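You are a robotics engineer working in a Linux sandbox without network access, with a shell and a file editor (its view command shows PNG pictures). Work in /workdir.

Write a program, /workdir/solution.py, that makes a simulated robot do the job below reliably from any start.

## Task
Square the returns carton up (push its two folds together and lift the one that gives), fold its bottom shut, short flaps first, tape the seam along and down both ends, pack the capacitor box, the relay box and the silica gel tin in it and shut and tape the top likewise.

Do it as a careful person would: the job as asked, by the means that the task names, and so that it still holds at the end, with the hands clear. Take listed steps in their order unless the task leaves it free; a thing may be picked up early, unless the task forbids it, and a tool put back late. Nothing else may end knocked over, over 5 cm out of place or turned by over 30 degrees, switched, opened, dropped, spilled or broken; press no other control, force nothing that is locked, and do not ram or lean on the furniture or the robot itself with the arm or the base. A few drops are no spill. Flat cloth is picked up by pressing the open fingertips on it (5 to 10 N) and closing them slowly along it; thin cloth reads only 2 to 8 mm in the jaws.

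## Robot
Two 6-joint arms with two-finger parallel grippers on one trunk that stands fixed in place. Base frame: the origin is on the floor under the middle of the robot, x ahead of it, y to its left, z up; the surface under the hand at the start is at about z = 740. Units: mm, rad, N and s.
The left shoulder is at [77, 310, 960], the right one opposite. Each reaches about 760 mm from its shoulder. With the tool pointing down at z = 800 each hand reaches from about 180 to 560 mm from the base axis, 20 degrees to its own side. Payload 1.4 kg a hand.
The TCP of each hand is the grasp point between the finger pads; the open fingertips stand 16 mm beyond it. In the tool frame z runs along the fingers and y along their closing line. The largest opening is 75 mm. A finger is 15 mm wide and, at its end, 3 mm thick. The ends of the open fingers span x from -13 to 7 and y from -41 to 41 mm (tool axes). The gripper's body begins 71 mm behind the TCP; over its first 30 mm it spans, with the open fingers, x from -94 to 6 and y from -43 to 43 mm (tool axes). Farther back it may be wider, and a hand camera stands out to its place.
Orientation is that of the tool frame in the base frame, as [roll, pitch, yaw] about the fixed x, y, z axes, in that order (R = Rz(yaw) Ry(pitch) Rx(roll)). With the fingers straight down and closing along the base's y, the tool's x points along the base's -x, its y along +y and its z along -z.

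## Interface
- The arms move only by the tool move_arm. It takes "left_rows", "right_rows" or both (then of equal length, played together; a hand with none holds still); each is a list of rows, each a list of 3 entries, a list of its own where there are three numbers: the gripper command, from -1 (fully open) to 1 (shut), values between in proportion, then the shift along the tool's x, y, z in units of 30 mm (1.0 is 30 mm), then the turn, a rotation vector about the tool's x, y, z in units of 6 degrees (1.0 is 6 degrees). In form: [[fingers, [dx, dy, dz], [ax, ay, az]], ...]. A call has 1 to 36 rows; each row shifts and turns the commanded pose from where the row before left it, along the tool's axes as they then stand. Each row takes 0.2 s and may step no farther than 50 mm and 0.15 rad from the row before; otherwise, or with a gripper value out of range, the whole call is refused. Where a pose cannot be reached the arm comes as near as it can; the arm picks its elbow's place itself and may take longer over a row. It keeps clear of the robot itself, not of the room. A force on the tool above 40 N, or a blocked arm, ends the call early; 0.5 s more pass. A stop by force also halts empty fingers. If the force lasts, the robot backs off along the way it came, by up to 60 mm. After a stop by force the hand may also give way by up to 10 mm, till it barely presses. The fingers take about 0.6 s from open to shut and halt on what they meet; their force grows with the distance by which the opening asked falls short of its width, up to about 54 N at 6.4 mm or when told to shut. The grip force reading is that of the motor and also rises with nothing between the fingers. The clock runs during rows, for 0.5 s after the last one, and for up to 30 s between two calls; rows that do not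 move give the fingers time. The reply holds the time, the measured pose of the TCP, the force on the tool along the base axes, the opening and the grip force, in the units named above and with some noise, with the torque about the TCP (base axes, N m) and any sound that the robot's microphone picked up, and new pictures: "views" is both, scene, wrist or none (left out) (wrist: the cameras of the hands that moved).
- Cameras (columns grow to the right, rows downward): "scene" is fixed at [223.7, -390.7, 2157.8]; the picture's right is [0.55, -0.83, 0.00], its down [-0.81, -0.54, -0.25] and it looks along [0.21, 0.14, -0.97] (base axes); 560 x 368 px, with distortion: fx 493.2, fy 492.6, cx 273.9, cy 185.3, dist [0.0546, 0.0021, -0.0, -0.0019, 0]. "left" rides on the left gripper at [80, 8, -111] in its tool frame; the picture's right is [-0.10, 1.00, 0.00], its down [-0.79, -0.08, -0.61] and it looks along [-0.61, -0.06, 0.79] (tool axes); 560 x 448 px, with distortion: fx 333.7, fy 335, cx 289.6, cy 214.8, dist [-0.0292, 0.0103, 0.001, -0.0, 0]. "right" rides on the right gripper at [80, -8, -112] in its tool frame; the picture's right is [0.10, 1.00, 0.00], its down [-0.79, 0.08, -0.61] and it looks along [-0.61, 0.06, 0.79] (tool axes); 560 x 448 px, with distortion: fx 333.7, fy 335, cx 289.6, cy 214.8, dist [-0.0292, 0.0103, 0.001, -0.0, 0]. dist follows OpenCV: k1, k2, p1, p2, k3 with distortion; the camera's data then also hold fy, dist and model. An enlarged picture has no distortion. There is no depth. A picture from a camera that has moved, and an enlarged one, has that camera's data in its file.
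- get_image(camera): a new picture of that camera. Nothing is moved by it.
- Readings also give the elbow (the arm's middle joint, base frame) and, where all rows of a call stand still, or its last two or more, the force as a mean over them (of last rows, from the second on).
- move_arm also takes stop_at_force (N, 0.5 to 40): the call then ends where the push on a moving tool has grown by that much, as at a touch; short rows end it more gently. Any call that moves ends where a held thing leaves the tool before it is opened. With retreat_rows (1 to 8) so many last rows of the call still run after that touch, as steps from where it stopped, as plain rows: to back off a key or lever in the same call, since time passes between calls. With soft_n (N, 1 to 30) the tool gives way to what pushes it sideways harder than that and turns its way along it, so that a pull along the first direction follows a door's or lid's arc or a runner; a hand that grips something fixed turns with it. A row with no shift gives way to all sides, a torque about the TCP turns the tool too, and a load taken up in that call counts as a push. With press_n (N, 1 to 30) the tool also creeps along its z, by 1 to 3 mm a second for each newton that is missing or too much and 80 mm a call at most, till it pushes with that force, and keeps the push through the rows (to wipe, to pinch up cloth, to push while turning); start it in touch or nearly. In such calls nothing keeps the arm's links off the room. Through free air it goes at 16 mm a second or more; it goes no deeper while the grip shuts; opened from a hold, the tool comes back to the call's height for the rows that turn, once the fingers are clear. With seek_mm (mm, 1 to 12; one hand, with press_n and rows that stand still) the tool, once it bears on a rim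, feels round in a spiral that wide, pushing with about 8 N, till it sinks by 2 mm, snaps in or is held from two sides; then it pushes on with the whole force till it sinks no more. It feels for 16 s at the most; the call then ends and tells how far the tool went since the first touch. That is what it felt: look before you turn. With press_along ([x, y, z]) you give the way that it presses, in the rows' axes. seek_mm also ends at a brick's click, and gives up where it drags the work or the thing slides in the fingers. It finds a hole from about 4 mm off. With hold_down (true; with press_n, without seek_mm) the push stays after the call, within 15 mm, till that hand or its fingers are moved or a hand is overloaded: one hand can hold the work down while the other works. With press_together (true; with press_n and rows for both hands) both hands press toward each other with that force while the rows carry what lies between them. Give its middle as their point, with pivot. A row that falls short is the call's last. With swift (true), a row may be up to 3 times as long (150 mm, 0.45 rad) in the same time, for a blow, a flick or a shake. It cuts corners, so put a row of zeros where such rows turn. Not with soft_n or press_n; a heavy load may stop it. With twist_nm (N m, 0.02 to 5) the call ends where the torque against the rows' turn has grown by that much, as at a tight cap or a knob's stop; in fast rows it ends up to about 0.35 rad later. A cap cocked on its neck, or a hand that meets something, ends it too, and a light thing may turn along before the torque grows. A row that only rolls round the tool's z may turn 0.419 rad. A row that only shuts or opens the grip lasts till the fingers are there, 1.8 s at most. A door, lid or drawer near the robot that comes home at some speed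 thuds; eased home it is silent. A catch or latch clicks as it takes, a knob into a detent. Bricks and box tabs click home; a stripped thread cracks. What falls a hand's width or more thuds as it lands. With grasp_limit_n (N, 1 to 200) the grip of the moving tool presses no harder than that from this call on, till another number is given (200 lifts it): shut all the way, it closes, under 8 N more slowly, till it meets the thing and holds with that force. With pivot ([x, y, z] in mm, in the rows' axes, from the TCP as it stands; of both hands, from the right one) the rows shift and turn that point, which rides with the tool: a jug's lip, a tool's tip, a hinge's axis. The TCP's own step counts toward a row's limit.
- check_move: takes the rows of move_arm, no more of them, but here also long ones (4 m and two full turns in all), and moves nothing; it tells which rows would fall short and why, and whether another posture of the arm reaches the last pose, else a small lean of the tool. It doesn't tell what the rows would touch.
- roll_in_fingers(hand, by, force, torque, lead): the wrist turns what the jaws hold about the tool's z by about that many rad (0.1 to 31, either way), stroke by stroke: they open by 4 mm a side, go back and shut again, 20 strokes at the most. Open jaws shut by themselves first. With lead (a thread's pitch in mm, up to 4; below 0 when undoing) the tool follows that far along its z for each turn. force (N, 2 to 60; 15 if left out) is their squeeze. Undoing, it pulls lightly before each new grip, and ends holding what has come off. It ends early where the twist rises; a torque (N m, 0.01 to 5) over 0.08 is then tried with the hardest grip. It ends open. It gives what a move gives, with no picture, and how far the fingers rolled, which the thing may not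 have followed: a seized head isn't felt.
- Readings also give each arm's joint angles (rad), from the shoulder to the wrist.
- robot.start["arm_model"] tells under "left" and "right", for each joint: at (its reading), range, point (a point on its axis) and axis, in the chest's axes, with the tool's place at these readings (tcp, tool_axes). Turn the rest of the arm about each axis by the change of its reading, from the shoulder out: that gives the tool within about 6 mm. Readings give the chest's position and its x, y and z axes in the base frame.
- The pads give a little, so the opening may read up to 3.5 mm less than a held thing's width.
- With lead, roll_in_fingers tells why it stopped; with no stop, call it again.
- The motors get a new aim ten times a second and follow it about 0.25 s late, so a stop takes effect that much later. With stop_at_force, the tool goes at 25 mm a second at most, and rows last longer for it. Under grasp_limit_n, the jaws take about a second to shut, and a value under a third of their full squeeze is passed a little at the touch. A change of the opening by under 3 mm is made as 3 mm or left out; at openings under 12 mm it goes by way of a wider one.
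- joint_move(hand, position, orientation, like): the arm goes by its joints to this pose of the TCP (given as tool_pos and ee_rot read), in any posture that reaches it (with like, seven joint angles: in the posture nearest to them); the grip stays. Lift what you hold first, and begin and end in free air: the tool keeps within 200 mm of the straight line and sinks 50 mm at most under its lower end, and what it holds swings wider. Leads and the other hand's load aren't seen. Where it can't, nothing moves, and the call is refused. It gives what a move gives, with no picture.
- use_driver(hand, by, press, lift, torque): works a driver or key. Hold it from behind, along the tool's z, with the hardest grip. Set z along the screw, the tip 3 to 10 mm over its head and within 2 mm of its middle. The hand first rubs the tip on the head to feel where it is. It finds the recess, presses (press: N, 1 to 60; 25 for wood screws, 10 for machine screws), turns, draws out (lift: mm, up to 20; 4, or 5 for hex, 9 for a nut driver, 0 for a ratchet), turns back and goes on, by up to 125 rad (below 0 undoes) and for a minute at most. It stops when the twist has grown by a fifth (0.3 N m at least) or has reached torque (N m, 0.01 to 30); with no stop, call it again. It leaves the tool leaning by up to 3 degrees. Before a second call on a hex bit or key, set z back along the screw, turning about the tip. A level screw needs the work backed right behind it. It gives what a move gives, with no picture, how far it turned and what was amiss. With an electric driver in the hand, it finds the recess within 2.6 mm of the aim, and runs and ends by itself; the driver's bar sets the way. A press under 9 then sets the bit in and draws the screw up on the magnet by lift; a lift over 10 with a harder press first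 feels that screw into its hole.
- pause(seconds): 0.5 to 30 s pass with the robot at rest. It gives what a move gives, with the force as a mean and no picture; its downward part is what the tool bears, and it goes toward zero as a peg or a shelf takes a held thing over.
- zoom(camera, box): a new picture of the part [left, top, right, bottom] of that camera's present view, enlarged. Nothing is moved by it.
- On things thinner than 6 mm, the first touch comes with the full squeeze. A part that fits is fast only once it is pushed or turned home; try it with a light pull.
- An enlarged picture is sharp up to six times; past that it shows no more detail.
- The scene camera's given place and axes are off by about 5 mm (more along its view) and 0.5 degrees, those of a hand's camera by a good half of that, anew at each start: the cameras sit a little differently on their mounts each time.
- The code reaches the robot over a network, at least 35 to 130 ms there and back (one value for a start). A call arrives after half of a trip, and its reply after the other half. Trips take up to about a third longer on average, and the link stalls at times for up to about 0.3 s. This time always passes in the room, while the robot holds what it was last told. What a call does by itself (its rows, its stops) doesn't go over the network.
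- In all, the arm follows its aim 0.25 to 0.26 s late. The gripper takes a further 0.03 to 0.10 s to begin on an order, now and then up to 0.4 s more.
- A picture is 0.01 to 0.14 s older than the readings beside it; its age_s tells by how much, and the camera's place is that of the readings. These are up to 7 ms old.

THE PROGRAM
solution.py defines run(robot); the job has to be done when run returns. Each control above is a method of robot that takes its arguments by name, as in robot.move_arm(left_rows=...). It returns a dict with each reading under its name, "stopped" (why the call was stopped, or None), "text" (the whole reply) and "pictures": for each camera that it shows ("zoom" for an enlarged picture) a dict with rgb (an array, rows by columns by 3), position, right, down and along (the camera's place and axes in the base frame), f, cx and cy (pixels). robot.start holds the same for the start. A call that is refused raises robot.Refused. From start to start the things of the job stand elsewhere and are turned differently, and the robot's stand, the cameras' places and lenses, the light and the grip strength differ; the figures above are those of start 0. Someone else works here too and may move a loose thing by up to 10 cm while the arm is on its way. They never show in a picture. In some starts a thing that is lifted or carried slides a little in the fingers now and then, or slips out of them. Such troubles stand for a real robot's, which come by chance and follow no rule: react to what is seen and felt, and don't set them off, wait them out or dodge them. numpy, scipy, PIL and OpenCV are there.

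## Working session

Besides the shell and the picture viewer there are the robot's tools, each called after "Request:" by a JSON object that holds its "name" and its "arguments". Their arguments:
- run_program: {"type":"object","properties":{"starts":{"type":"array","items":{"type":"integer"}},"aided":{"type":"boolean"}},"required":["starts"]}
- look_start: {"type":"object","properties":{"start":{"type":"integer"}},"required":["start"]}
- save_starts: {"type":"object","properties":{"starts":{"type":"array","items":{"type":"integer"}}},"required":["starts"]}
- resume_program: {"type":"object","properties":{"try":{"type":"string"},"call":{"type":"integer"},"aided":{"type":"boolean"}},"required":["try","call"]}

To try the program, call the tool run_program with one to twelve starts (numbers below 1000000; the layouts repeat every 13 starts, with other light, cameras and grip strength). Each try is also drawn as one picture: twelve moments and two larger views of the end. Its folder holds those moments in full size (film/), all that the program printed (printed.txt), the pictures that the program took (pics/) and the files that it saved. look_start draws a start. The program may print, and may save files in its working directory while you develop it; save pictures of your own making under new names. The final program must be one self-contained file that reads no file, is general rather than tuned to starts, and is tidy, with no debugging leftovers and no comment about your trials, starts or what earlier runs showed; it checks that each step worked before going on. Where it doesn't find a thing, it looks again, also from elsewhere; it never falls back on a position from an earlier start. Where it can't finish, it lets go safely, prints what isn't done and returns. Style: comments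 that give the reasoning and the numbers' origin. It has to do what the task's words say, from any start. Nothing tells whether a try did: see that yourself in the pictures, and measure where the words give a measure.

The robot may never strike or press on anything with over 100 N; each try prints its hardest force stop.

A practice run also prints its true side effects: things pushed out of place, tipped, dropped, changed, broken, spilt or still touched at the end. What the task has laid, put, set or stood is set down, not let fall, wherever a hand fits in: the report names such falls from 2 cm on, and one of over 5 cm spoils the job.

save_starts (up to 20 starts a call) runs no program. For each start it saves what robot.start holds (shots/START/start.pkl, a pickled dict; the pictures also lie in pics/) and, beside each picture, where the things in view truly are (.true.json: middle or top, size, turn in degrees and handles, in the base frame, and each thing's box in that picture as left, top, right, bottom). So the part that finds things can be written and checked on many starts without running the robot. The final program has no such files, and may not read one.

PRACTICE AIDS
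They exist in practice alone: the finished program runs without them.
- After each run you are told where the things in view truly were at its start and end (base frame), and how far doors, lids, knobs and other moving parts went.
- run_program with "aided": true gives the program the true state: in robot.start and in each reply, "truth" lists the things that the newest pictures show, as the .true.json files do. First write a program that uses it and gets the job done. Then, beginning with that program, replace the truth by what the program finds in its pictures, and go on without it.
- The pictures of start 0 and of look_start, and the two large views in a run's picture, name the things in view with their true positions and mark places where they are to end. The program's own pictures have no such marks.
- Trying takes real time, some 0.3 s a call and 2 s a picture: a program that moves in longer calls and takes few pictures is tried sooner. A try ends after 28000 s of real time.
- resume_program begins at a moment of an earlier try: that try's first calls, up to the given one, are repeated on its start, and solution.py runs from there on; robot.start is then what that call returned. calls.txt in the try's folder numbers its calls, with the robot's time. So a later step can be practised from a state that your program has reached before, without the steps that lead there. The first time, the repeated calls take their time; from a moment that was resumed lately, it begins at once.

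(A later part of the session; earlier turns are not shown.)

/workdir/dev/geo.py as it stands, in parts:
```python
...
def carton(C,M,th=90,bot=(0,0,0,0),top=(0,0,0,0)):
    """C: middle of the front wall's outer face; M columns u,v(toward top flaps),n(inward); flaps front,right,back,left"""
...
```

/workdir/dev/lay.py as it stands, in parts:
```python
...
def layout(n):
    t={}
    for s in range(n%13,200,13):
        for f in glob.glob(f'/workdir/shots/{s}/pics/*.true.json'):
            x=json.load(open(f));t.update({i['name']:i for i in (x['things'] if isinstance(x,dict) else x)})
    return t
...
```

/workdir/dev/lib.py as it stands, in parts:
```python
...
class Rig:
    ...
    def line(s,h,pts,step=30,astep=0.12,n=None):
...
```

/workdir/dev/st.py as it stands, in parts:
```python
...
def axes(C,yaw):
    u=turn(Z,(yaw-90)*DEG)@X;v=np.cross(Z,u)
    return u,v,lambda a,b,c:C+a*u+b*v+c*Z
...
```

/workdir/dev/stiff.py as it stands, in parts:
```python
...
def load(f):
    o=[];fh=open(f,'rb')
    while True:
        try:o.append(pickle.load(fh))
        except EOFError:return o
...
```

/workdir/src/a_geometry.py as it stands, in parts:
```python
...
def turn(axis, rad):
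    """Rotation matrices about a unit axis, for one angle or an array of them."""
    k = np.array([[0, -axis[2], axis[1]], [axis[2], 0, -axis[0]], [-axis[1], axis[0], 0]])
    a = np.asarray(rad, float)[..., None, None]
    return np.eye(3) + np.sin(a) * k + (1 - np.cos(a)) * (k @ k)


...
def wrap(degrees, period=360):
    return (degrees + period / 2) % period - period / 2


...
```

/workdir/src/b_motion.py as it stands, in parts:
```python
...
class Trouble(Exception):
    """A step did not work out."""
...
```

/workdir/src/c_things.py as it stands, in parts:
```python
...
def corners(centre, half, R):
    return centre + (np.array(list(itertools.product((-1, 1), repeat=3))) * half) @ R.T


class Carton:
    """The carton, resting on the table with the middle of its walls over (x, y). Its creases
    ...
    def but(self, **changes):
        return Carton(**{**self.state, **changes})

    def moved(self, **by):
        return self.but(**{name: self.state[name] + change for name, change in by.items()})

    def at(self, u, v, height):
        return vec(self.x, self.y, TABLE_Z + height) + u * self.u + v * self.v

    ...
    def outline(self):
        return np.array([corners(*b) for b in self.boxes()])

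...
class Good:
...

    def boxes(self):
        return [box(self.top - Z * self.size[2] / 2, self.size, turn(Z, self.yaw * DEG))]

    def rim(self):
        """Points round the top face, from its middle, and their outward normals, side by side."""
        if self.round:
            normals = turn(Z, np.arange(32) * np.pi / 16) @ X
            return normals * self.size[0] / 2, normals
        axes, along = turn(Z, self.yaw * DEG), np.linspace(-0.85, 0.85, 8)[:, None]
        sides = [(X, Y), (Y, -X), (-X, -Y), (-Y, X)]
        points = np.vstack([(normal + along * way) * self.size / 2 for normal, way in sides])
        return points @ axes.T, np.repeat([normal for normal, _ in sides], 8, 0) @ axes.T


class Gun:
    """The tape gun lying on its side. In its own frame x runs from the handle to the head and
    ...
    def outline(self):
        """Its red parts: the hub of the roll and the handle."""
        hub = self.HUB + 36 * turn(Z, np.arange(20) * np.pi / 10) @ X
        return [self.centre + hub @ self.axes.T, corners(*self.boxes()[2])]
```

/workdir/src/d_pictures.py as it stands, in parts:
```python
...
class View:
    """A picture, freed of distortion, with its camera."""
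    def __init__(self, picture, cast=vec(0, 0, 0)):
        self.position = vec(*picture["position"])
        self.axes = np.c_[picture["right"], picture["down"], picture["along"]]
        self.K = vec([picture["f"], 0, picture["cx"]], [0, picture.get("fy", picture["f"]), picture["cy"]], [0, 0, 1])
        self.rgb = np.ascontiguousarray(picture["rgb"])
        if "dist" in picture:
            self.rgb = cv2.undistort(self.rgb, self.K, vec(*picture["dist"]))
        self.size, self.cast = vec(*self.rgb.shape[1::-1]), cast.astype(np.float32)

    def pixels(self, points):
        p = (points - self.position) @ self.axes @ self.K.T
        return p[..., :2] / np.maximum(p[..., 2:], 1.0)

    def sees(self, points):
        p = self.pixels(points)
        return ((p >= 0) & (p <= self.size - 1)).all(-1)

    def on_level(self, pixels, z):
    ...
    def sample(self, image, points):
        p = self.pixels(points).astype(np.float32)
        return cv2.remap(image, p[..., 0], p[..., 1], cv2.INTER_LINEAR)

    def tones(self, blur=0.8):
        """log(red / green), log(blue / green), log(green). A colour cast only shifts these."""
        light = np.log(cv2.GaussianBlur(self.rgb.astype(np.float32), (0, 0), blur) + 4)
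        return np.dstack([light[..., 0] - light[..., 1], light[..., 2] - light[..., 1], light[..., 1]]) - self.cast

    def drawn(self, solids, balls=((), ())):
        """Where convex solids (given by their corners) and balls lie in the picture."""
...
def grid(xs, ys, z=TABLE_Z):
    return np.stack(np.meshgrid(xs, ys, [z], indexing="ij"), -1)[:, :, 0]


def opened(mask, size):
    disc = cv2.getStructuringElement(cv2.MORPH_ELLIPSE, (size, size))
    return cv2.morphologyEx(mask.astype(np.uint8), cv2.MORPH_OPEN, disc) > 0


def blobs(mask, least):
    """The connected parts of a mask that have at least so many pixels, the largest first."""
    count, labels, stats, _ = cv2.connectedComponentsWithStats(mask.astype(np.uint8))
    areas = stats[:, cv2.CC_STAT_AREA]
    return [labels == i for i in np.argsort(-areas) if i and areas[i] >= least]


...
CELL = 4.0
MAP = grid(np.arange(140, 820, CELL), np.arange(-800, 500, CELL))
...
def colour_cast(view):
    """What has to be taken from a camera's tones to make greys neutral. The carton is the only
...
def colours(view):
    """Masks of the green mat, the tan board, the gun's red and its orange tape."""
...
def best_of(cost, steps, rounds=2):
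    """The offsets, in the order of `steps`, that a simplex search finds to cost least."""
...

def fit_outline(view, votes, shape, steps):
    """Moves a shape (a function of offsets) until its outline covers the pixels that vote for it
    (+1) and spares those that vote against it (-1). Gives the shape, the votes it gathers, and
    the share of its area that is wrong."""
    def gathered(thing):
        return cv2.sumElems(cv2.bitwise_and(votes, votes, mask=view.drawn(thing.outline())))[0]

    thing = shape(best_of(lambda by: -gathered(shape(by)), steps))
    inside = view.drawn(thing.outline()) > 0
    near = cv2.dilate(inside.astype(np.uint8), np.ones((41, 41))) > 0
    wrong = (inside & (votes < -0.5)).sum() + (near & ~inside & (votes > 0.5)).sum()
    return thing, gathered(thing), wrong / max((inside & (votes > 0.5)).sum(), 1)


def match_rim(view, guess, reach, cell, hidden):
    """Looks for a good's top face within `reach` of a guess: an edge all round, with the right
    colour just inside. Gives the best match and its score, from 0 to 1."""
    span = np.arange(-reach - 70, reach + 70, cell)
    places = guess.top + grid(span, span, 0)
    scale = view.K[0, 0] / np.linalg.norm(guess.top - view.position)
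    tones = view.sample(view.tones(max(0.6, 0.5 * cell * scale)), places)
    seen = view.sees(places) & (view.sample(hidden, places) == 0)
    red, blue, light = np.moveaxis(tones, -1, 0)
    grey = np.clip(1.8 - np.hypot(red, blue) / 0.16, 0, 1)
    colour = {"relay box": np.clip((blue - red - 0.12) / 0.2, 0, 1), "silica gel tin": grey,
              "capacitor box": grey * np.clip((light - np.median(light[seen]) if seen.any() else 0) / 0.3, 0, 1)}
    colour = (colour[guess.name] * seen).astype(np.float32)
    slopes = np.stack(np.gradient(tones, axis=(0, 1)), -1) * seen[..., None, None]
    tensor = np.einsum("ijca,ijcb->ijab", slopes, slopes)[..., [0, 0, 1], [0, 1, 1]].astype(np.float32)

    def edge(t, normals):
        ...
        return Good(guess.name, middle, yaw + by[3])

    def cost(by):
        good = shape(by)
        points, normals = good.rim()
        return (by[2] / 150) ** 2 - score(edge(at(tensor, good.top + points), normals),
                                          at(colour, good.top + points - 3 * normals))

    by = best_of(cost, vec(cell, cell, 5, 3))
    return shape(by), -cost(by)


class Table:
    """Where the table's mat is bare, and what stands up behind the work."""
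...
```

View /workdir/start0/pics/000_scene.png

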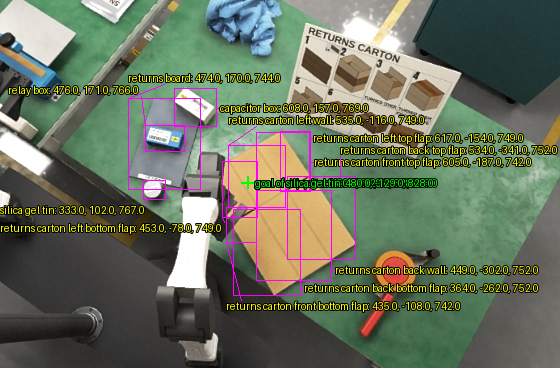

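```bash
cd /workdir; cat dev/lay.py dev/tp.py dev/mont.py; python3 dev/lay.py; cat solution.py; ls runs | tr '\n' ' '; ls runs/051_start*/ | head -40
```

```text
# layouts from the saved truths (development only)
import json,glob
def layout(n):
    t={}
    for s in range(n%13,200,13):
        for f in glob.glob(f'/workdir/shots/{s}/pics/*.true.json'):
            x=json.load(open(f));t.update({i['name']:i for i in (x['things'] if isinstance(x,dict) else x)})
    return t
if __name__=='__main__':
    for n in range(13):
        t=layout(n);print(n,[(k[:9],t[k]['centre'],t[k]['yaw'],t[k]['tilt']) if k in t else None for k in('red tape gun','capacitor box','relay box','silica gel tin')])
# offline test of the goods matcher on the survey pictures
import sys;sys.path.insert(0,'/workdir/dev')
from dbg import *
from lay import layout
import time
N={'cap':'capacitor box','rel':'relay box','sil':'silica gel tin'}
ims=[]
for d in sorted(glob.glob('/workdir/runs/051_*')):
    s=int(d.split('start')[1]);t=layout(s);L=lambda n:[pickle.load(open(f,'rb')) for f in glob.glob(f'{d}/v*_{n}.pkl')]
    p,r=L('full')[0];cast=colour_cast(View(p));full=View(p,cast)
    for k,n in N.items():
        x=t[n];top=vec(*x['centre'])+Z*Good.SIZES[n][2]/2;o=f'{s} {k} t{x["tilt"]}'
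        g0=Good(n,vec(480,50,748+Good.SIZES[n][2]-2),0);t0=time.time()
        def rep(g,sc):return f' | {np.round(g.top-top).astype(int)} {0 if g.round else wrap(g.yaw-x["yaw"],180):.0f} s{sc:.2f}'
        g,sc=match_rim(full,g0,330,2.5,full.drawn([]));o+=rep(g,sc)+f' {time.time()-t0:.1f}s'
        g0=Good(n,vec(top[0]+10,top[1]-8,g0.top[2]),0)
        for nm,c,cell in((k,cast,1.),('w'+k,vec(0,0,0),1.5)):
            for p,r in L(nm):
                v=View(p,c);g,sc=match_rim(v,g0,40,cell,v.drawn([]));o+=rep(g,sc)
                im=v.rgb[:,:,::-1].copy()
                for q in v.pixels(g.top+g.rim()[0]):cv2.circle(im,np.int32(q).tolist(),3,(0,0,255),-1)
                if sc<.62:ims.append(cv2.resize(im,(280,200)))
        print(o)
ims+=[ims[0]*0]*(-len(ims)%6);cv2.imwrite('/tmp/a.png',np.vstack([np.hstack(ims[i:i+6]) for i in range(0,len(ims),6)]))
import sys,glob,cv2,numpy as np,os
# mont.py run pattern cols [scale]
run=sorted(glob.glob(f'/workdir/runs/{int(sys.argv[1]):03d}_*')) if sys.argv[1].isdigit() else [sys.argv[1]]
pats=sys.argv[2].split(',') if len(sys.argv)>2 else ['v*.png']
cols=int(sys.argv[3]) if len(sys.argv)>3 else 3
sc=float(sys.argv[4]) if len(sys.argv)>4 else 1
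fs=[f for r in run for p in pats for f in sorted(glob.glob(r+'/'+p)) if f.endswith(('.png','.jpg'))]
ims=[cv2.imread(f) for f in fs]
W=int(560*sc);ims=[cv2.resize(i,(W,int(i.shape[0]*W/i.shape[1])),interpolation=cv2.INTER_AREA if sc<1 else cv2.INTER_CUBIC) for i in ims]
for i,f in zip(ims,fs):
    cv2.putText(i,os.path.basename(f)[:-4],(3,14),0,.5,(0,0,0),3);cv2.putText(i,os.path.basename(f)[:-4],(3,14),0,.5,(0,255,255),1)
rows=[]
for i in range(0,len(ims),cols):
    r=ims[i:i+cols];h=max(a.shape[0] for a in r);o=np.zeros((h,W*cols,3),np.uint8)
    for j,a in enumerate(r):o[:a.shape[0],j*W:(j+1)*W]=a
    rows.append(o)
cv2.imwrite('/tmp/a.png',np.vstack(rows));print(len(ims),'pics')
0 [None, ('capacitor', [608.0, 157.0, 769.0], 88.0, 0), ('relay box', [476.0, 171.0, 766.0], -70.0, 0), ('silica ge', [333.0, 102.0, 767.0], -41.0, 10)]
1 [None, ('capacitor', [470.0, 149.0, 769.0], 34.0, 0), ('relay box', [350.0, 190.0, 766.0], -103.0, 0), ('silica ge', [309.0, 97.0, 768.0], 163.0, 11)]
2 [None, ('capacitor', [422.0, 82.0, 767.0], -87.0, 8), ('relay box', [549.0, 168.0, 766.0], -68.0, 0), ('silica ge', [411.0, 208.0, 770.0], -26.0, 18)]
3 [None, ('capacitor', [585.0, 170.0, 769.0], 16.0, 0), ('relay box', [505.0, 101.0, 766.0], -76.0, 0), ('silica ge', [374.0, 95.0, 771.0], 38.0, 0)]
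4 [None, ('capacitor', [499.0, -38.0, 769.0], -115.0, 0), ('relay box', [448.0, 64.0, 766.0], -110.0, 0), ('silica ge', [293.0, 137.0, 763.0], 147.0, 0)]
5 [None, ('capacitor', [630.0, 83.0, 769.0], -83.0, 0), ('relay box', [538.0, 147.0, 766.0], -92.0, 0), ('silica ge', [425.0, 216.0, 771.0], 142.0, 0)]
6 [None, ('capacitor', [599.0, 328.0, 769.0], -21.0, 0), ('relay box', [494.0, 263.0, 766.0], -79.0, 0), ('silica ge', [611.0, 190.0, 769.0], -178.0, 14)]
7 [None, ('capacitor', [507.0, 168.0, 769.0], -67.0, 0), ('relay box', [387.0, 141.0, 766.0], -81.0, 0), ('silica ge', [274.0, 119.0, 771.0], 143.0, 0)]
8 [None, ('capacitor', [573.0, 7.0, 769.0], 3.0, 0), ('relay box', [480.0, 104.0, 766.0], -108.0, 0), ('silica ge', [401.0, 76.0, 771.0], 65.0, 0)]
9 [('red tape ', [504.0, -667.0, 769.0], 16.0, 0), ('capacitor', [602.0, 11.0, 768.0], -33.0, 6), ('relay box', [466.0, 74.0, 766.0], -95.0, 0), ('silica ge', [348.0, 63.0, 771.0], 110.0, 0)]
10 [None, ('capacitor', [579.0, 131.0, 769.0], 138.0, 7), ('relay box', [448.0, 200.0, 766.0], -92.0, 0), ('silica ge', [369.0, 128.0, 771.0], -112.0, 0)]
11 [None, ('capacitor', [646.0, 77.0, 769.0], -45.0, 0), ('relay box', [532.0, 140.0, 766.0], -90.0, 0), ('silica ge', [417.0, 123.0, 771.0], 75.0, 0)]
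12 [None, ('capacitor', [714.0, 235.0, 765.0], -141.0, 4), ('relay box', [562.0, 145.0, 766.0], -66.0, 0), ('silica ge', [528.0, 26.0, 768.0], 131.0, 13)]
import sys; sys.path.insert(0,'/workdir/dev')
from dbg import *
from lay import layout
def keep(a,r,cam,name):
    save(a,r['pictures'][cam],name);return View(r['pictures'][cam])
def zoom(a,scene,pts,name):
    p=scene.pixels(pts);lo=np.maximum(p.min(0),0);hi=np.minimum(p.max(0),scene.size)
    if (hi-lo).min()<20:return
    r=a.robot.zoom(camera='scene',box=[int(lo[0]),int(lo[1]),int(hi[0]),int(hi[1])]);a.reading=r
    return keep(a,r,'zoom',name)
def run(robot):
    quiet();a=Arms(robot);t=layout(int(os.getcwd().split('start')[-1]) if not MOCK else 3)
    W=[box((500,0,740),(600,1600,160)),box((850,-100,880),(400,800,280))]
    PARK={h:(vec(130,550*SIDE[h],1000),down(75*SIDE[h])) for h in HANDS}
    a.travel(PARK,W)
    a.reading=r=robot.get_image(camera='scene');scene=keep(a,r,'scene','full')
    k=t['returns carton'];f=Carton(*(vec(*k['centre'])+turn(Z,k['yaw']*DEG)@X*85)[:2],k['yaw']+90,0,2)
    zoom(a,scene,corners(f.middle,vec(235,165,10),np.c_[f.u,f.v,Z]),'flat')
    N=('capacitor box','relay box','silica gel tin')
    for n in N:zoom(a,scene,corners(vec(*t[n]['centre']),vec(75,75,25),np.eye(3)),n[:3])
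    cast=colour_cast(scene);T=scene.sample(scene.tones()-cast.astype(np.float32),MAP+50*Z)
    red=blobs((T[...,0]>.7)&(T[...,1]>-.5)&(MAP[...,1]<-350),40)
    G=MAP[np.any(red,0)].mean(0) if red else vec(430,-630,740)
    zoom(a,scene,corners(G+vec(40,0,30),vec(190,110,30),np.eye(3)),'gun')
    a.travel({'right':(vec(min(G[0]-30,430),G[1]+20,900),down(-10,20))},W);a.reading=r=robot.get_image(camera='right');keep(a,r,'right','wgun')
    for n in N:
        c=vec(*t[n]['centre']);hd=wrap(t[n]['yaw']+20,180)-20 if n!=N[2] else -20
        for ln in(10,25,40,55):
            R=down(hd,ln);p=c+25*Z-70*R[:,2]+20*Z
            if inverse('left',p,R)[1]>.05:
                a.travel({'left':(p,R)},[box((500,0,740),(600,1600,100)),W[1]]);a.reading=r=robot.get_image(camera='left');keep(a,r,'left','w'+n[:3]);break
002_start0 003_start0 004_start6 005_start6 006_start6 007_start6 008_start6 009_start6 010_start19 010_start6 011_start19 012_start6 013_start6 014_start6 015_start6 016_start6 017_start6 018_start6 019_start6 020_start6 021_start6 022_start12 023_start5 024_start5 025_start5 026_start6 027_start6 028_start6 029_start6 030_start6 031_start6 032_start6 033_start19 033_start6 034_start6 035_start6 036_start6 037_start6 038_start6 039_start6 040_start6 041_start6 042_start6 043_start6 044_start6 045_start6 046_start6 047_start6 048_start6 049_start6 051_start14 051_start15 051_start17 051_start20 051_start22 051_start23 051_start25 051_start26 051_start29 051_start6 runs/051_start14/:
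calls.txt
film
film.png
log.pkl
out.txt
pics
printed.txt
solution.py
v01_full.pkl
v01_full.png
v02_flat.pkl
v02_flat.png
v03_cap.pkl
v03_cap.png
v04_rel.pkl
v04_rel.png
v05_sil.pkl
v05_sil.png
v06_gun.pkl
v06_gun.png
v07_wgun.pkl
v07_wgun.png
v08_wcap.pkl
v08_wcap.png
v09_wrel.pkl
v09_wrel.png
v10_wsil.pkl
v10_wsil.png

runs/051_start15/:
calls.txt
film
film.png
log.pkl
out.txt
pics
printed.txt
solution.py
v01_full.pkl
```

```bash
cd /workdir; python3 dev/mont.py 51 'v*_full.png' 4 0.75; cp /tmp/a.png /tmp/b.png; python3 dev/mont.py 51 'v*_flat.png' 5 0.6; python3 -c "
import json
x=json.load(open('shots/6/pics/000_scene.true.json'))
for t in (x['things'] if isinstance(x,dict) else x): print(t)
"
```

```text
10 pics
10 pics
{'name': 'returns carton', 'centre': [491.0, -7.0, 742.0], 'size': [240.0, 101.0, 4.0], 'yaw': -85.0, 'tilt': 0, 'foot_top_z': [740.0, 743.0]}
{'name': 'capacitor box', 'centre': [599.0, 328.0, 769.0], 'size': [110.0, 54.0, 42.0], 'yaw': -21.0, 'tilt': 0, 'foot_top_z': [748.0, 790.0], 'box': [140, 220, 174, 271]}
{'name': 'returns carton inside', 'top': [446.0, -11.0, 828.0], 'size': [228.0, 158.0], 'yaw': -85.0}
{'name': 'relay box', 'centre': [494.0, 263.0, 766.0], 'size': [100.0, 48.0, 36.0], 'yaw': -79.0, 'tilt': 0, 'foot_top_z': [748.0, 784.0], 'box': [179, 245, 226, 290]}
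{'name': 'silica gel tin', 'centre': [611.0, 190.0, 769.0], 'size': [52.0, 52.0, 47.0], 'yaw': -178.0, 'tilt': 14, 'foot_top_z': [739.0, 799.0], 'box': [193, 197, 215, 223]}
{'name': 'returns carton front bottom flap', 'centre': [397.0, -15.0, 742.0], 'handles': [[360.0, 21.0, 742.0]], 'moves': 'turns', 'axis': [-0.08, 1.0, 0.0], 'pivot': [440.0, -11.0, 742.0], 'now': 0.0, 'shut_open': [90.0, 0.0], 'box': [274, 213, 344, 283]}
{'name': 'returns carton left bottom flap', 'centre': [398.0, 21.0, 749.0], 'handles': [[366.0, -9.0, 750.0]], 'moves': 'turns', 'axis': [0.08, -1.0, 0.03], 'pivot': [441.0, 24.0, 749.0], 'now': 0.0, 'shut_open': [90.0, 0.0], 'box': [272, 213, 343, 282]}
{'name': 'returns carton back bottom flap', 'centre': [412.0, -184.0, 752.0], 'handles': [[380.0, -226.0, 752.0]], 'moves': 'turns', 'axis': [0.08, -1.0, 0.0], 'pivot': [455.0, -180.0, 752.0], 'now': 0.0, 'shut_open': [90.0, 0.0], 'box': [328, 157, 422, 220]}
{'name': 'returns carton left wall', 'centre': [488.0, 28.0, 749.0], 'moves': 'turns', 'axis': [-1.0, -0.08, 0.0], 'pivot': [495.0, -57.0, 750.0], 'now': 2.0, 'shut_open': [90.0, 0.0], 'box': [248, 183, 325, 255]}
{'name': 'returns carton back wall', 'centre': [505.0, -176.0, 752.0], 'moves': 'turns', 'axis': [-1.0, -0.08, 0.0], 'pivot': [515.0, -296.0, 750.0], 'now': 178.0, 'shut_open': [90.0, 0.0], 'box': [300, 127, 400, 213]}
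{'name': 'returns carton left top flap', 'centre': [578.0, 36.0, 749.0], 'handles': [[612.0, 39.0, 749.0]], 'moves': 'turns', 'axis': [-0.08, 1.0, -0.03], 'pivot': [535.0, 32.0, 749.0], 'now': 0.0, 'shut_open': [90.0, 0.0], 'box': [229, 158, 300, 223]}
{'name': 'returns carton front top flap', 'centre': [584.0, 1.0, 742.0], 'handles': [[619.0, 4.0, 742.0]], 'moves': 'turns', 'axis': [0.08, -1.0, 0.0], 'pivot': [541.0, -3.0, 742.0], 'now': 0.0, 'shut_open': [90.0, 0.0], 'box': [228, 156, 301, 221]}
{'name': 'returns board', 'centre': [492.0, 263.0, 744.0], 'size': [160.0, 260.0, 8.0], 'yaw': -79.0, 'tilt': 0, 'foot_top_z': [740.0, 748.0], 'box': [158, 209, 266, 335]}
{'name': 'returns carton back top flap', 'centre': [599.0, -168.0, 752.0], 'handles': [[633.0, -165.0, 752.0]], 'moves': 'turns', 'axis': [-0.08, 1.0, 0.0], 'pivot': [556.0, -172.0, 752.0], 'now': 0.0, 'shut_open': [90.0, 0.0], 'box': [281, 104, 372, 180]}
```

View /tmp/b.png

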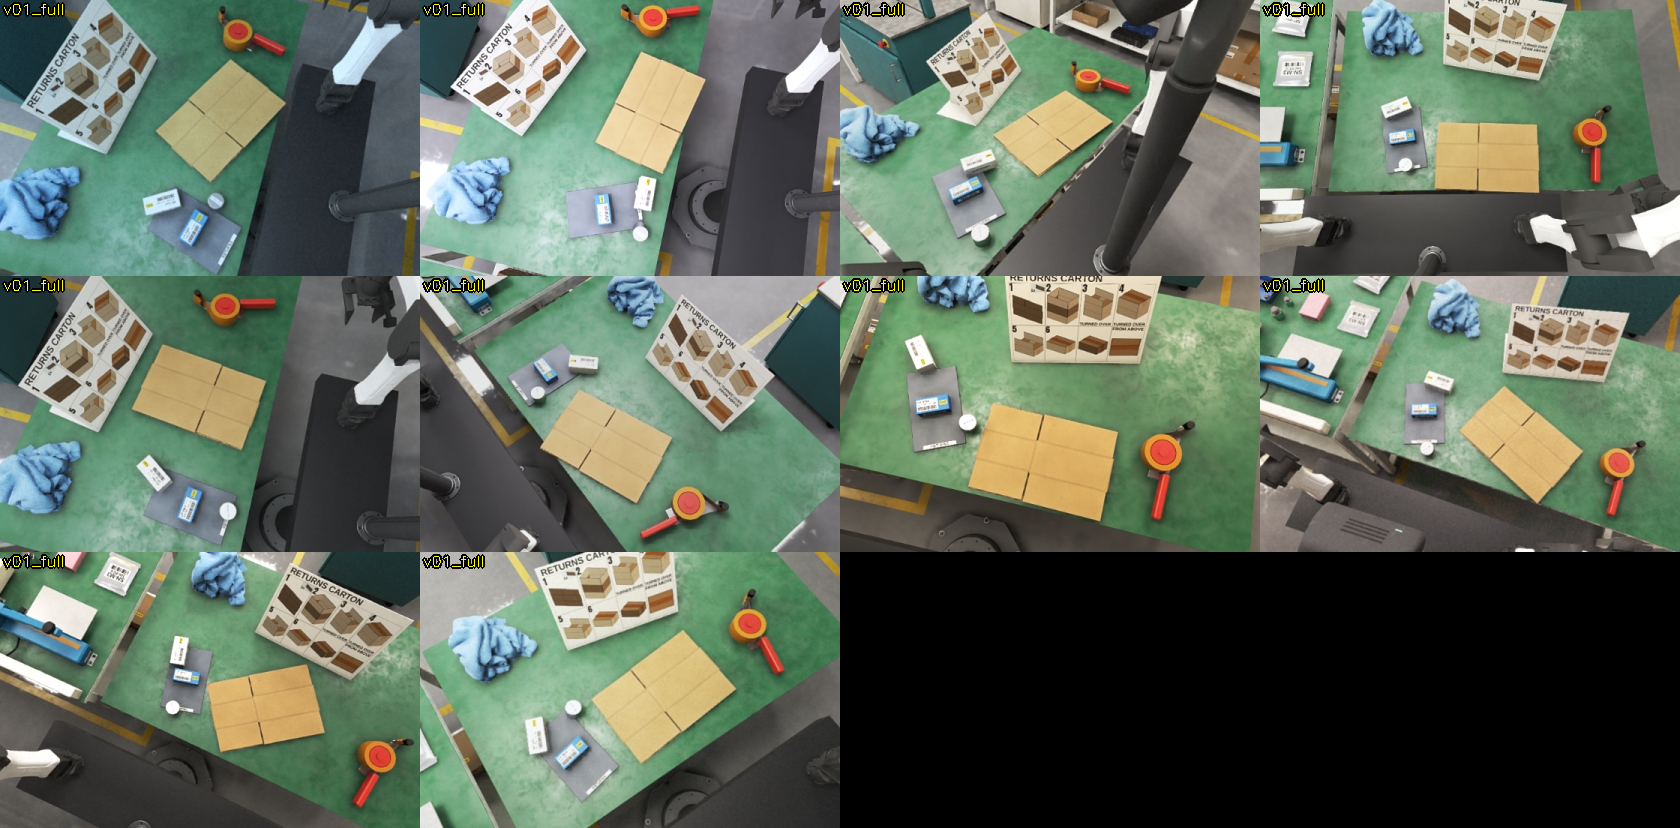

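View /tmp/a.png

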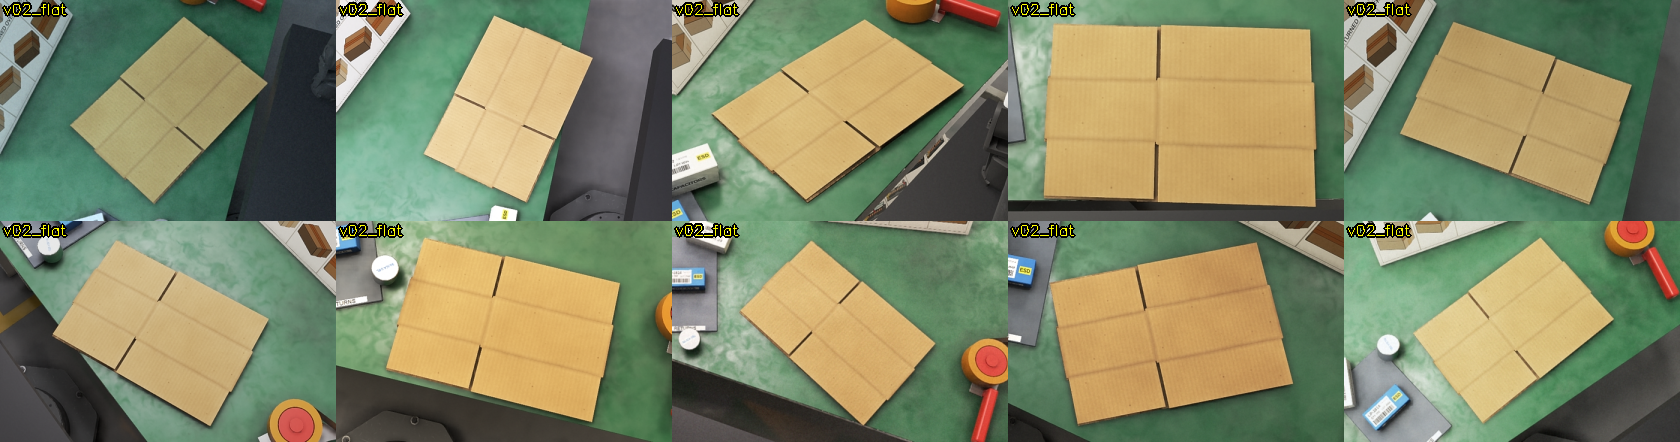

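```bash
cd /workdir; python3 dev/mont.py 51 'v*_gun.png,v*_wgun.png' 7 0.43; ls runs/04[0-9]*/v*.pkl runs/03[0-9]*/v*.pkl | wc -l; python3 - <<'E'
import pickle,glob
p,r=pickle.load(open(glob.glob('runs/051_start6/v02*.pkl')[0],'rb'));print({k:(v if k!='rgb' else v.shape) for k,v in p.items()});print(list(r))
E
cat runs/051_start6/calls.txt | head -20; ls -la --time-style=full-iso runs/ | tail -12
```

```text
20 pics
63
{'position': array([ 332.3,  166. , 1838.8]), 'right': array([-0.5429, -0.8398,  0.    ]), 'down': array([-0.8117,  0.5248, -0.2565]), 'along': array([ 0.2154, -0.1393, -0.9665]), 'f': 774.9, 'cx': 194.4, 'cy': 168.6, 'age_s': 0.095, 'rgb': (369, 560, 3)}
['stopped', 'text', '1.74 times; it has an f, cx and cy of its own', 'truth']
1 4.7 s move_arm
2 4.7 s get_image
3 4.9 s zoom
4 5.1 s zoom
5 5.2 s zoom
6 5.4 s zoom
7 5.9 s zoom
8 8.8 s move_arm
9 8.8 s get_image
10 12.8 s move_arm
11 12.9 s get_image
12 15.6 s move_arm
13 15.7 s get_image
14 18.4 s move_arm
15 18.5 s get_image
drwxr-xr-x  4 agent agent 4096 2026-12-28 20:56:12.678473836 +0000 048_start6
drwxr-xr-x  4 agent agent 4096 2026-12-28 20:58:55.662473836 +0000 049_start6
drwxr-xr-x  4 agent agent 4096 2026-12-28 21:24:58.454473836 +0000 051_start14
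drwxr-xr-x  4 agent agent 4096 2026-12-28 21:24:39.854473836 +0000 051_start15
drwxr-xr-x  4 agent agent 4096 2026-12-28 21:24:35.710473836 +0000 051_start17
drwxr-xr-x  4 agent agent 4096 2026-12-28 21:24:35.366473836 +0000 051_start20
drwxr-xr-x  4 agent agent 4096 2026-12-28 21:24:23.478473836 +0000 051_start22
drwxr-xr-x  4 agent agent 4096 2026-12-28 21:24:57.274473836 +0000 051_start23
drwxr-xr-x  4 agent agent 4096 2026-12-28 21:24:20.594473836 +0000 051_start25
drwxr-xr-x  4 agent agent 4096 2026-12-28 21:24:39.422473836 +0000 051_start26
drwxr-xr-x  4 agent agent 4096 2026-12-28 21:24:20.590473836 +0000 051_start29
drwxr-xr-x  4 agent agent 4096 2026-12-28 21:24:25.570473836 +0000 051_start6
```

View /tmp/a.png

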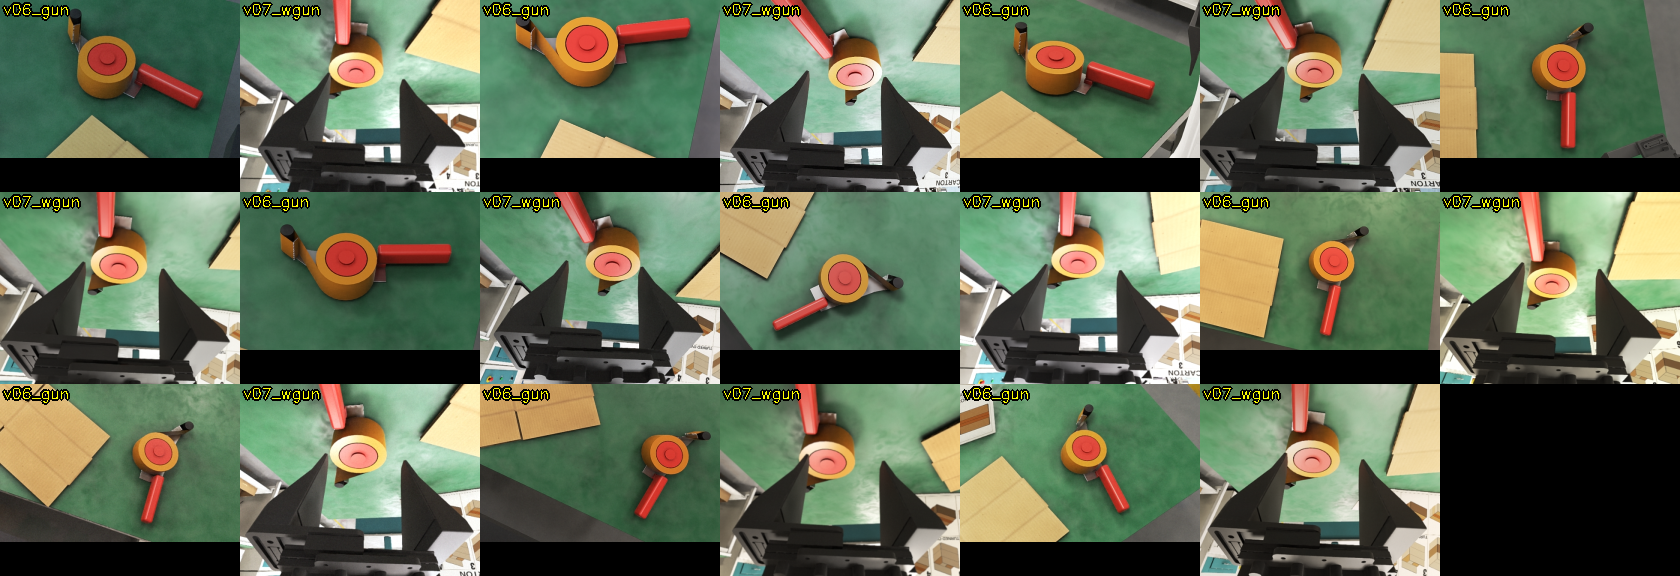

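```bash
cd /workdir; python3 - <<'E'
s=open('src/d_pictures.py').read()
s=s.replace('''        self.size, self.cast = vec(*self.rgb.shape[1::-1]), cast.astype(np.float32)
''','''        self.size, self.cast = vec(*self.rgb.shape[1::-1]), cast.astype(np.float32)
        self.hidden = np.zeros(self.rgb.shape[:2], bool)  # where the arms are in the way
''')
s=s.replace('''        return ((p >= 0) & (p <= self.size - 1)).all(-1)
''','''        column, row = np.moveaxis(np.clip(p, 0, self.size - 1).astype(int), -1, 0)
        return ((p >= 0) & (p <= self.size - 1)).all(-1) & ~self.hidden[row, column]
''')
s=s.replace('''        p = self.pixels(points).astype(np.float32)
        return cv2.remap(image, p[..., 0], p[..., 1], cv2.INTER_LINEAR)
''','''        p = self.pixels(points).astype(np.float32)
        return cv2.remap(image.astype(np.float32), p[..., 0], p[..., 1], cv2.INTER_LINEAR)
''')
a=s.index('def fit_outline');b=s.index('def match_rim')
s=s[:a]+'''def fit_outline(view, mask, guess, steps):
    """Changes a thing's pose, by the named steps, until its outline covers a mask. Gives the
    thing and its misfit: the area where the two differ, as a share of its own."""
    votes = np.where(view.hidden, 0, np.where(mask, 1, -1)).astype(np.float32)

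    def shape(by):
        return guess.moved(**dict(zip(steps, by)))

    def cost(by):
        return -cv2.sumElems(cv2.bitwise_and(votes, votes, mask=view.drawn(shape(by).outline())))[0]

    thing = shape(best_of(cost, vec(*steps.values())))
    inside = view.drawn(thing.outline()) > 0
    near = cv2.dilate(inside.astype(np.uint8), np.ones((41, 41))) > 0
    wrong = (inside & (votes < 0)).sum() + (near & ~inside & (votes > 0)).sum()
    return thing, (wrong + 1) / ((inside & (votes > 0)).sum() + 1)


def card_patch(view, height):
    """The places, on a level so high above the table, of the largest patch of board."""
    patches = blobs(opened((view.sample(colours(view)[1], MAP + height * Z) > 0.5) & (MAP[..., 0] < 760), 7), 800)
    if not patches:
        raise Trouble("the carton is not in sight")
    return MAP[patches[0]]


def guess_flat(view):
    (x, y), (width, length), angle = cv2.minAreaRect(card_patch(view, 10)[:, :2].astype(np.float32))
    return Carton(x, y, wrap(angle + 90 * (width > length), 180), pitch=0, skew=2)


def slot_side(view, flat):
    """The flat carton with its yaw the right way round. The slots between the upper flaps show
    as dark lines 35 mm from the middle, on the side of the short wall."""
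    light = view.tones()[..., 2]

    def depth(carton):
        lines = carton.at(0, 0, 12) + grid(np.arange(-47, -23.0), np.r_[-125:-60:4, 60:125:4], 0) @ [carton.u, carton.v, Z]
        profile = np.median(view.sample(light, lines), 1)
        return np.median(profile) - profile.min()

    return max(flat, flat.but(yaw=wrap(flat.yaw + 180)), key=depth)


def find_gun(view):
    """The gun and its misfit, from its red hub and handle, or None."""
    scarlet = colours(view)[2]
    places = grid(np.arange(150, 800, CELL), np.arange(-900, -150, CELL), TABLE_Z + 50)
    parts = blobs((view.sample(scarlet, places) > 0.5) & view.sees(places), 50)[:2]
    if len(parts) < 2:
        return None
    hub, handle = (places[part].mean(0) for part in
                   sorted(parts, key=lambda part: -cv2.distanceTransform(part.astype(np.uint8), cv2.DIST_L2, 3).max()))
    yaw = (np.arctan2(*(hub - handle)[1::-1]) - np.arctan2(*(Gun.HUB - Gun.HANDLE)[1::-1])) / DEG
    guess = Gun(*(hub - turn(Z, yaw * DEG) @ Gun.HUB)[:2], yaw)
    return fit_outline(view, scarlet, guess, dict(x=5, y=5, yaw=4))


'''+s[b:]
s=s.replace("def match_rim(view, guess, reach, cell, hidden):","def match_rim(view, guess, reach, cell, depth=0.0):")
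s=s.replace("    seen = view.sees(places) & (view.sample(hidden, places) == 0)\n","    seen = view.sees(places)\n")
s=s.replace('''colour just inside. Gives the best match and its score, from 0 to 1."""''','''colour just inside. From near by, its distance can be told too, by steps of `depth`.
    Gives the best match and its score, from 0 to 1."""''')
s=s.replace("vec(cell, cell, 5, 3))","vec(cell, cell, depth, 3))")
open('src/d_pictures.py','w').write(s)
s=open('src/c_things.py').read()
s=s.replace('''    def boxes(self):
        parts = ((29, 0, 0)''','''    def moved(self, x=0.0, y=0.0, yaw=0.0):
        return Gun(self.x + x, self.y + y, self.yaw + yaw)

    def boxes(self):
        parts = ((29, 0, 0)''')
s=s.replace("return normals * self.size[0] / 2, normals","return normals * 25.6, normals")
open('src/c_things.py','w').write(s)
E
cat > dev/tp.py <<'E'
import sys;sys.path.insert(0,'/workdir/dev')
from dbg import *
from lay import layout
import time
GT={0:(473,-597,-4),1:(379,-546,-14),2:(518,-605,21),3:(492,-661,-10),4:(442,-699,9),6:(496,-468,-12),7:(361,-605,-8),9:(504,-667,16),10:(499,-525,-14),12:(537,-572,-4)}
ims=[]
def show(v,th):
    im=v.rgb[:,:,::-1].copy();m=v.drawn(th.outline());im[cv2.dilate(m,np.ones((3,3)))>m]=(255,0,0);ims.append(cv2.resize(im,(400,280)))
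for d in sorted(glob.glob('/workdir/runs/051_*')):
    s=int(d.split('start')[1]);t=layout(s);L=lambda n:pickle.load(open(glob.glob(f'{d}/v*_{n}.pkl')[0],'rb'))[0]
    cast=colour_cast(View(L('full')));full=View(L('full'),cast);t0=time.time()
    k=t['returns carton'];T=vec(*(vec(*k['centre'])+turn(Z,k['yaw']*DEG)@X*85)[:2],k['yaw']+90)
    g=guess_flat(full);v=View(L('flat'),cast);f,m=fit_outline(v,colours(v)[1],g,dict(x=5,y=5,yaw=2));f=slot_side(v,f)
    o=f'{s} flat {vec(g.x,g.y,g.yaw)-T} {vec(f.x,f.y,f.yaw)-T} {m:.3f} {time.time()-t0:.1f}s'
    tb=Table(full,f);o+=f' edge {tb.edge} tall {[(np.round(b[0][:2]),np.round(b[1][:2])) for b in tb.tall]}\n     '
    for v in full,View(L('gun'),cast),View(L('wgun')):
        r=find_gun(v)
        if r:G,m=r;o+=f' | {vec(G.x,G.y,G.yaw)-GT[s%13]} {m:.2f}';v is full or show(v,G)
        else:o+=' | None'
    print(o)
ims+=[ims[0]*0]*(-len(ims)%4);cv2.imwrite('/tmp/a.png',np.vstack([np.hstack(ims[i:i+4]) for i in range(0,len(ims),4)])[:840])
E
export OMP_NUM_THREADS=1 OPENBLAS_NUM_THREADS=1; python3 dev/tp.py
```

```text
14 flat [ 1.9  5.3 -1. ] [ 1.1  6.4 -0.5] 0.018 2.5s edge 176.0 tall [(array([ 756., -192.]), array([244.,  60.]))]
      | [ 9.9 10.3  3.8] 0.18 | [ 9.6 13.2  4.9] 0.16 | [ 8.5 11.9  8.4] 0.18
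15 flat [-7.2 -3.1  0.7] [-5.5 -1.6  0.2] 0.023 2.1s edge 324.0 tall []
      | [-3.9  6.9  2.8] 0.27 | [-3.5  9.8  4.4] 0.19 | [ 2.9 -1.1  1.5] 0.60
17 flat [ 0.2 15.6  0.4] [-0.2  8.1  0. ] 0.036 2.6s edge 232.0 tall [(array([ 744., -342.]), array([226.,  72.]))]
      | [ -92.     8.7 -198.1] 0.84 | [ 3.1 28.5  4.5] 0.18 | [-10.6   0.8   4.8] 0.34
20 flat [-7.6 -1.7  0.5] [-6.2 -1.5 -0.2] 0.020 2.7s edge 172.0 tall [(array([ 728., -258.]), array([238.,  88.]))]
      | [3.2 3.4 5. ] 0.16 | [3.7 2.8 5. ] 0.14 | [16.1 -0.4  1.8] 0.15
22 flat [-6.2  5.8  0.3] [-7.2  5.8  0.8] 0.028 2.2s edge 272.0 tall [(array([ 796., -380.]), array([132.,  20.]))]
      | [-1.1 17.2  2.1] 0.24 | [-1.2 20.2  3.9] 0.17 | [ 4.3 15.4  0.5] 0.20
23 flat [-18.7   9.    0.6] [-18.4   8.3   0. ] 0.017 2.5s edge 260.0 tall [(array([ 802., -176.]), array([216.,  14.]))]
      | [-5.6 10.7  4.3] 0.17 | [-4.6 10.7  4.1] 0.14 | [0.6 5.6 6.4] 0.25
25 flat [1.5 7.  1. ] [2.3 6.5 0.2] 0.017 1.9s edge 332.0 tall []
      | [12.5 10.1  4.4] 0.14 | [11.9  9.9  4. ] 0.14 | [ 31.8 -33.2  -2.9] 0.65
26 flat [-7.7  8.  -0.3] [-6.5  9.3 -0.2] 0.018 2.1s edge 272.0 tall [(array([ 782., -204.]), array([152.,  34.]))]
      | [ 0.2 15.2  3.8] 0.14 | [ 0.  15.8  4.4] 0.13 | [9.7 3.4 9.2] 0.39
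29 flat [-7.6  8.5 -0.2] [-8.4  7.7  0.1] 0.023 2.1s edge 268.0 tall [(array([ 790., -280.]), array([216.,  26.]))]
      | [ 2.6 16.2  4.8] 0.16 | [ 1.7 16.   5.4] 0.14 | [ 25.1 -15.2   6.4] 0.29
6 flat [ 0.4 -0.3 -0.2] [-0.6 -2.4 -0.1] 0.018 2.3s edge 280.0 tall [(array([ 772., -146.]), array([226.,  44.]))]
      | [11.2  4.6  4.1] 0.19 | [9.4 6.2 4.9] 0.15 | [21.8 -6.4  5.8] 0.62
```

View /tmp/a.png

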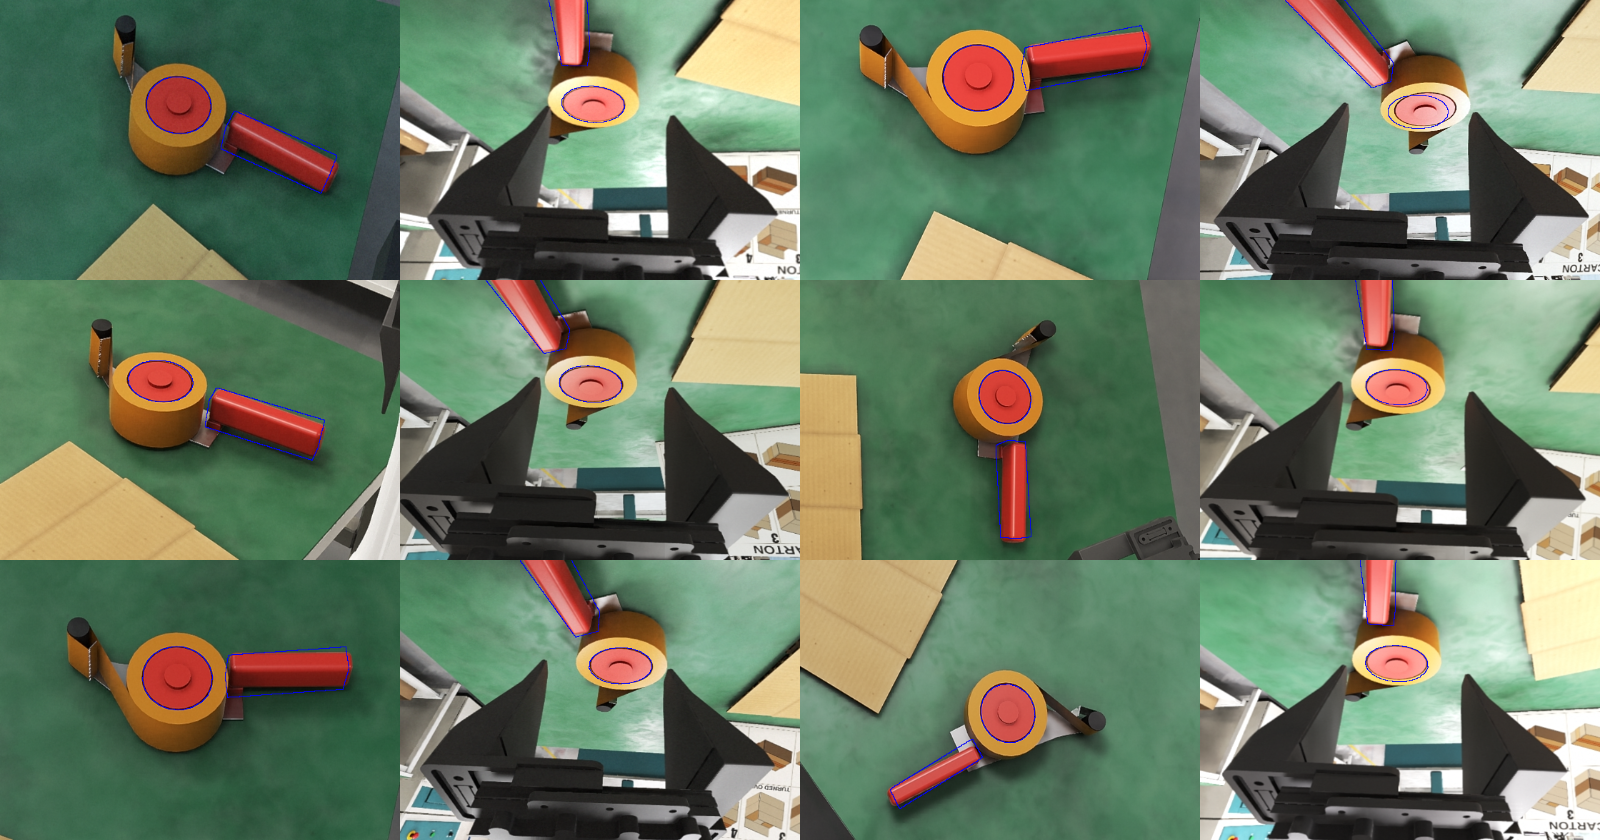

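```bash
cd /workdir; cat > /tmp/g.py <<'E'
import sys;sys.path.insert(0,'/workdir/dev')
from dbg import *
from lay import layout
GT={0:(473,-597,-4),1:(379,-546,-14),2:(518,-605,21),3:(492,-661,-10),4:(442,-699,9),6:(496,-468,-12),7:(361,-605,-8),9:(504,-667,16),10:(499,-525,-14),12:(537,-572,-4)}
acc=[];res=[]
for d in sorted(glob.glob('/workdir/runs/051_*')):
    s=int(d.split('start')[1]);t=layout(s);L=lambda n:pickle.load(open(glob.glob(f'{d}/v*_{n}.pkl')[0],'rb'))[0]
    cast=colour_cast(View(L('full')));v=View(L('gun'),cast);sc=colours(v)[2];votes=np.where(sc,1,-1).astype(np.float32)
    G,_=find_gun(v);hub=G.centre+G.axes@Gun.HUB;M=turn(Z,GT[s%13][2]*DEG)
    def out(b):return [corners(hub+M@(vec(-121,-26,-27)+vec(b[0],b[1],0)),vec(60+b[2],11+b[3],14+b[4]),M@turn(Z,b[5]*DEG))]
    b=best_of(lambda b:-votes[v.drawn(out(b))>0].sum(),vec(3,3,3,2,2,2),3);res.append(b)
    pts=hub+grid(np.arange(-200,150,.5),np.arange(-100,80,.5),0)@M.T
    acc.append(v.sample(v.rgb,pts))
print(np.array(res),np.median(res,0))
im=np.median(acc,0).astype(np.uint8)[:,:,::-1].copy()
for x in range(-200,150,50):cv2.line(im,(0,(x+200)*2),(360,(x+200)*2),(255,255,255),1)
for y in range(-100,80,50):cv2.line(im,((y+100)*2,0),((y+100)*2,700),(255,255,255),1)
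cv2.imwrite('/tmp/a.png',np.hstack([im]+[a.astype(np.uint8)[:,:,::-1] for a in acc[3:6]]))
E
python3 /tmp/g.py
```

```text
[[-2.  -3.3  4.8 -1.7  1.2  0.5]
 [-4.  -2.6  2.6 -1.6  1.   0.2]
 [-0.  -3.6  3.4 -0.3 -0.5  0.9]
 [-1.6 -2.9  5.1 -1.6  1.5  1. ]
 [-2.4 -2.   3.6 -0.8 -0.3 -0.2]
 [-1.8 -0.8  6.2  0.1 -1.4  0.3]
 [-2.8 -0.7  5.6 -0.5  0.7  0. ]
 [-0.6 -1.1  4.5 -0.9  1.2  0.2]
 [-1.4 -2.9  4.4 -0.8 -0.2  0.6]
 [-0.1 -2.   5.  -1.2  0.3  0.2]] [-1.7 -2.3  4.6 -0.8  0.5  0.3]
```

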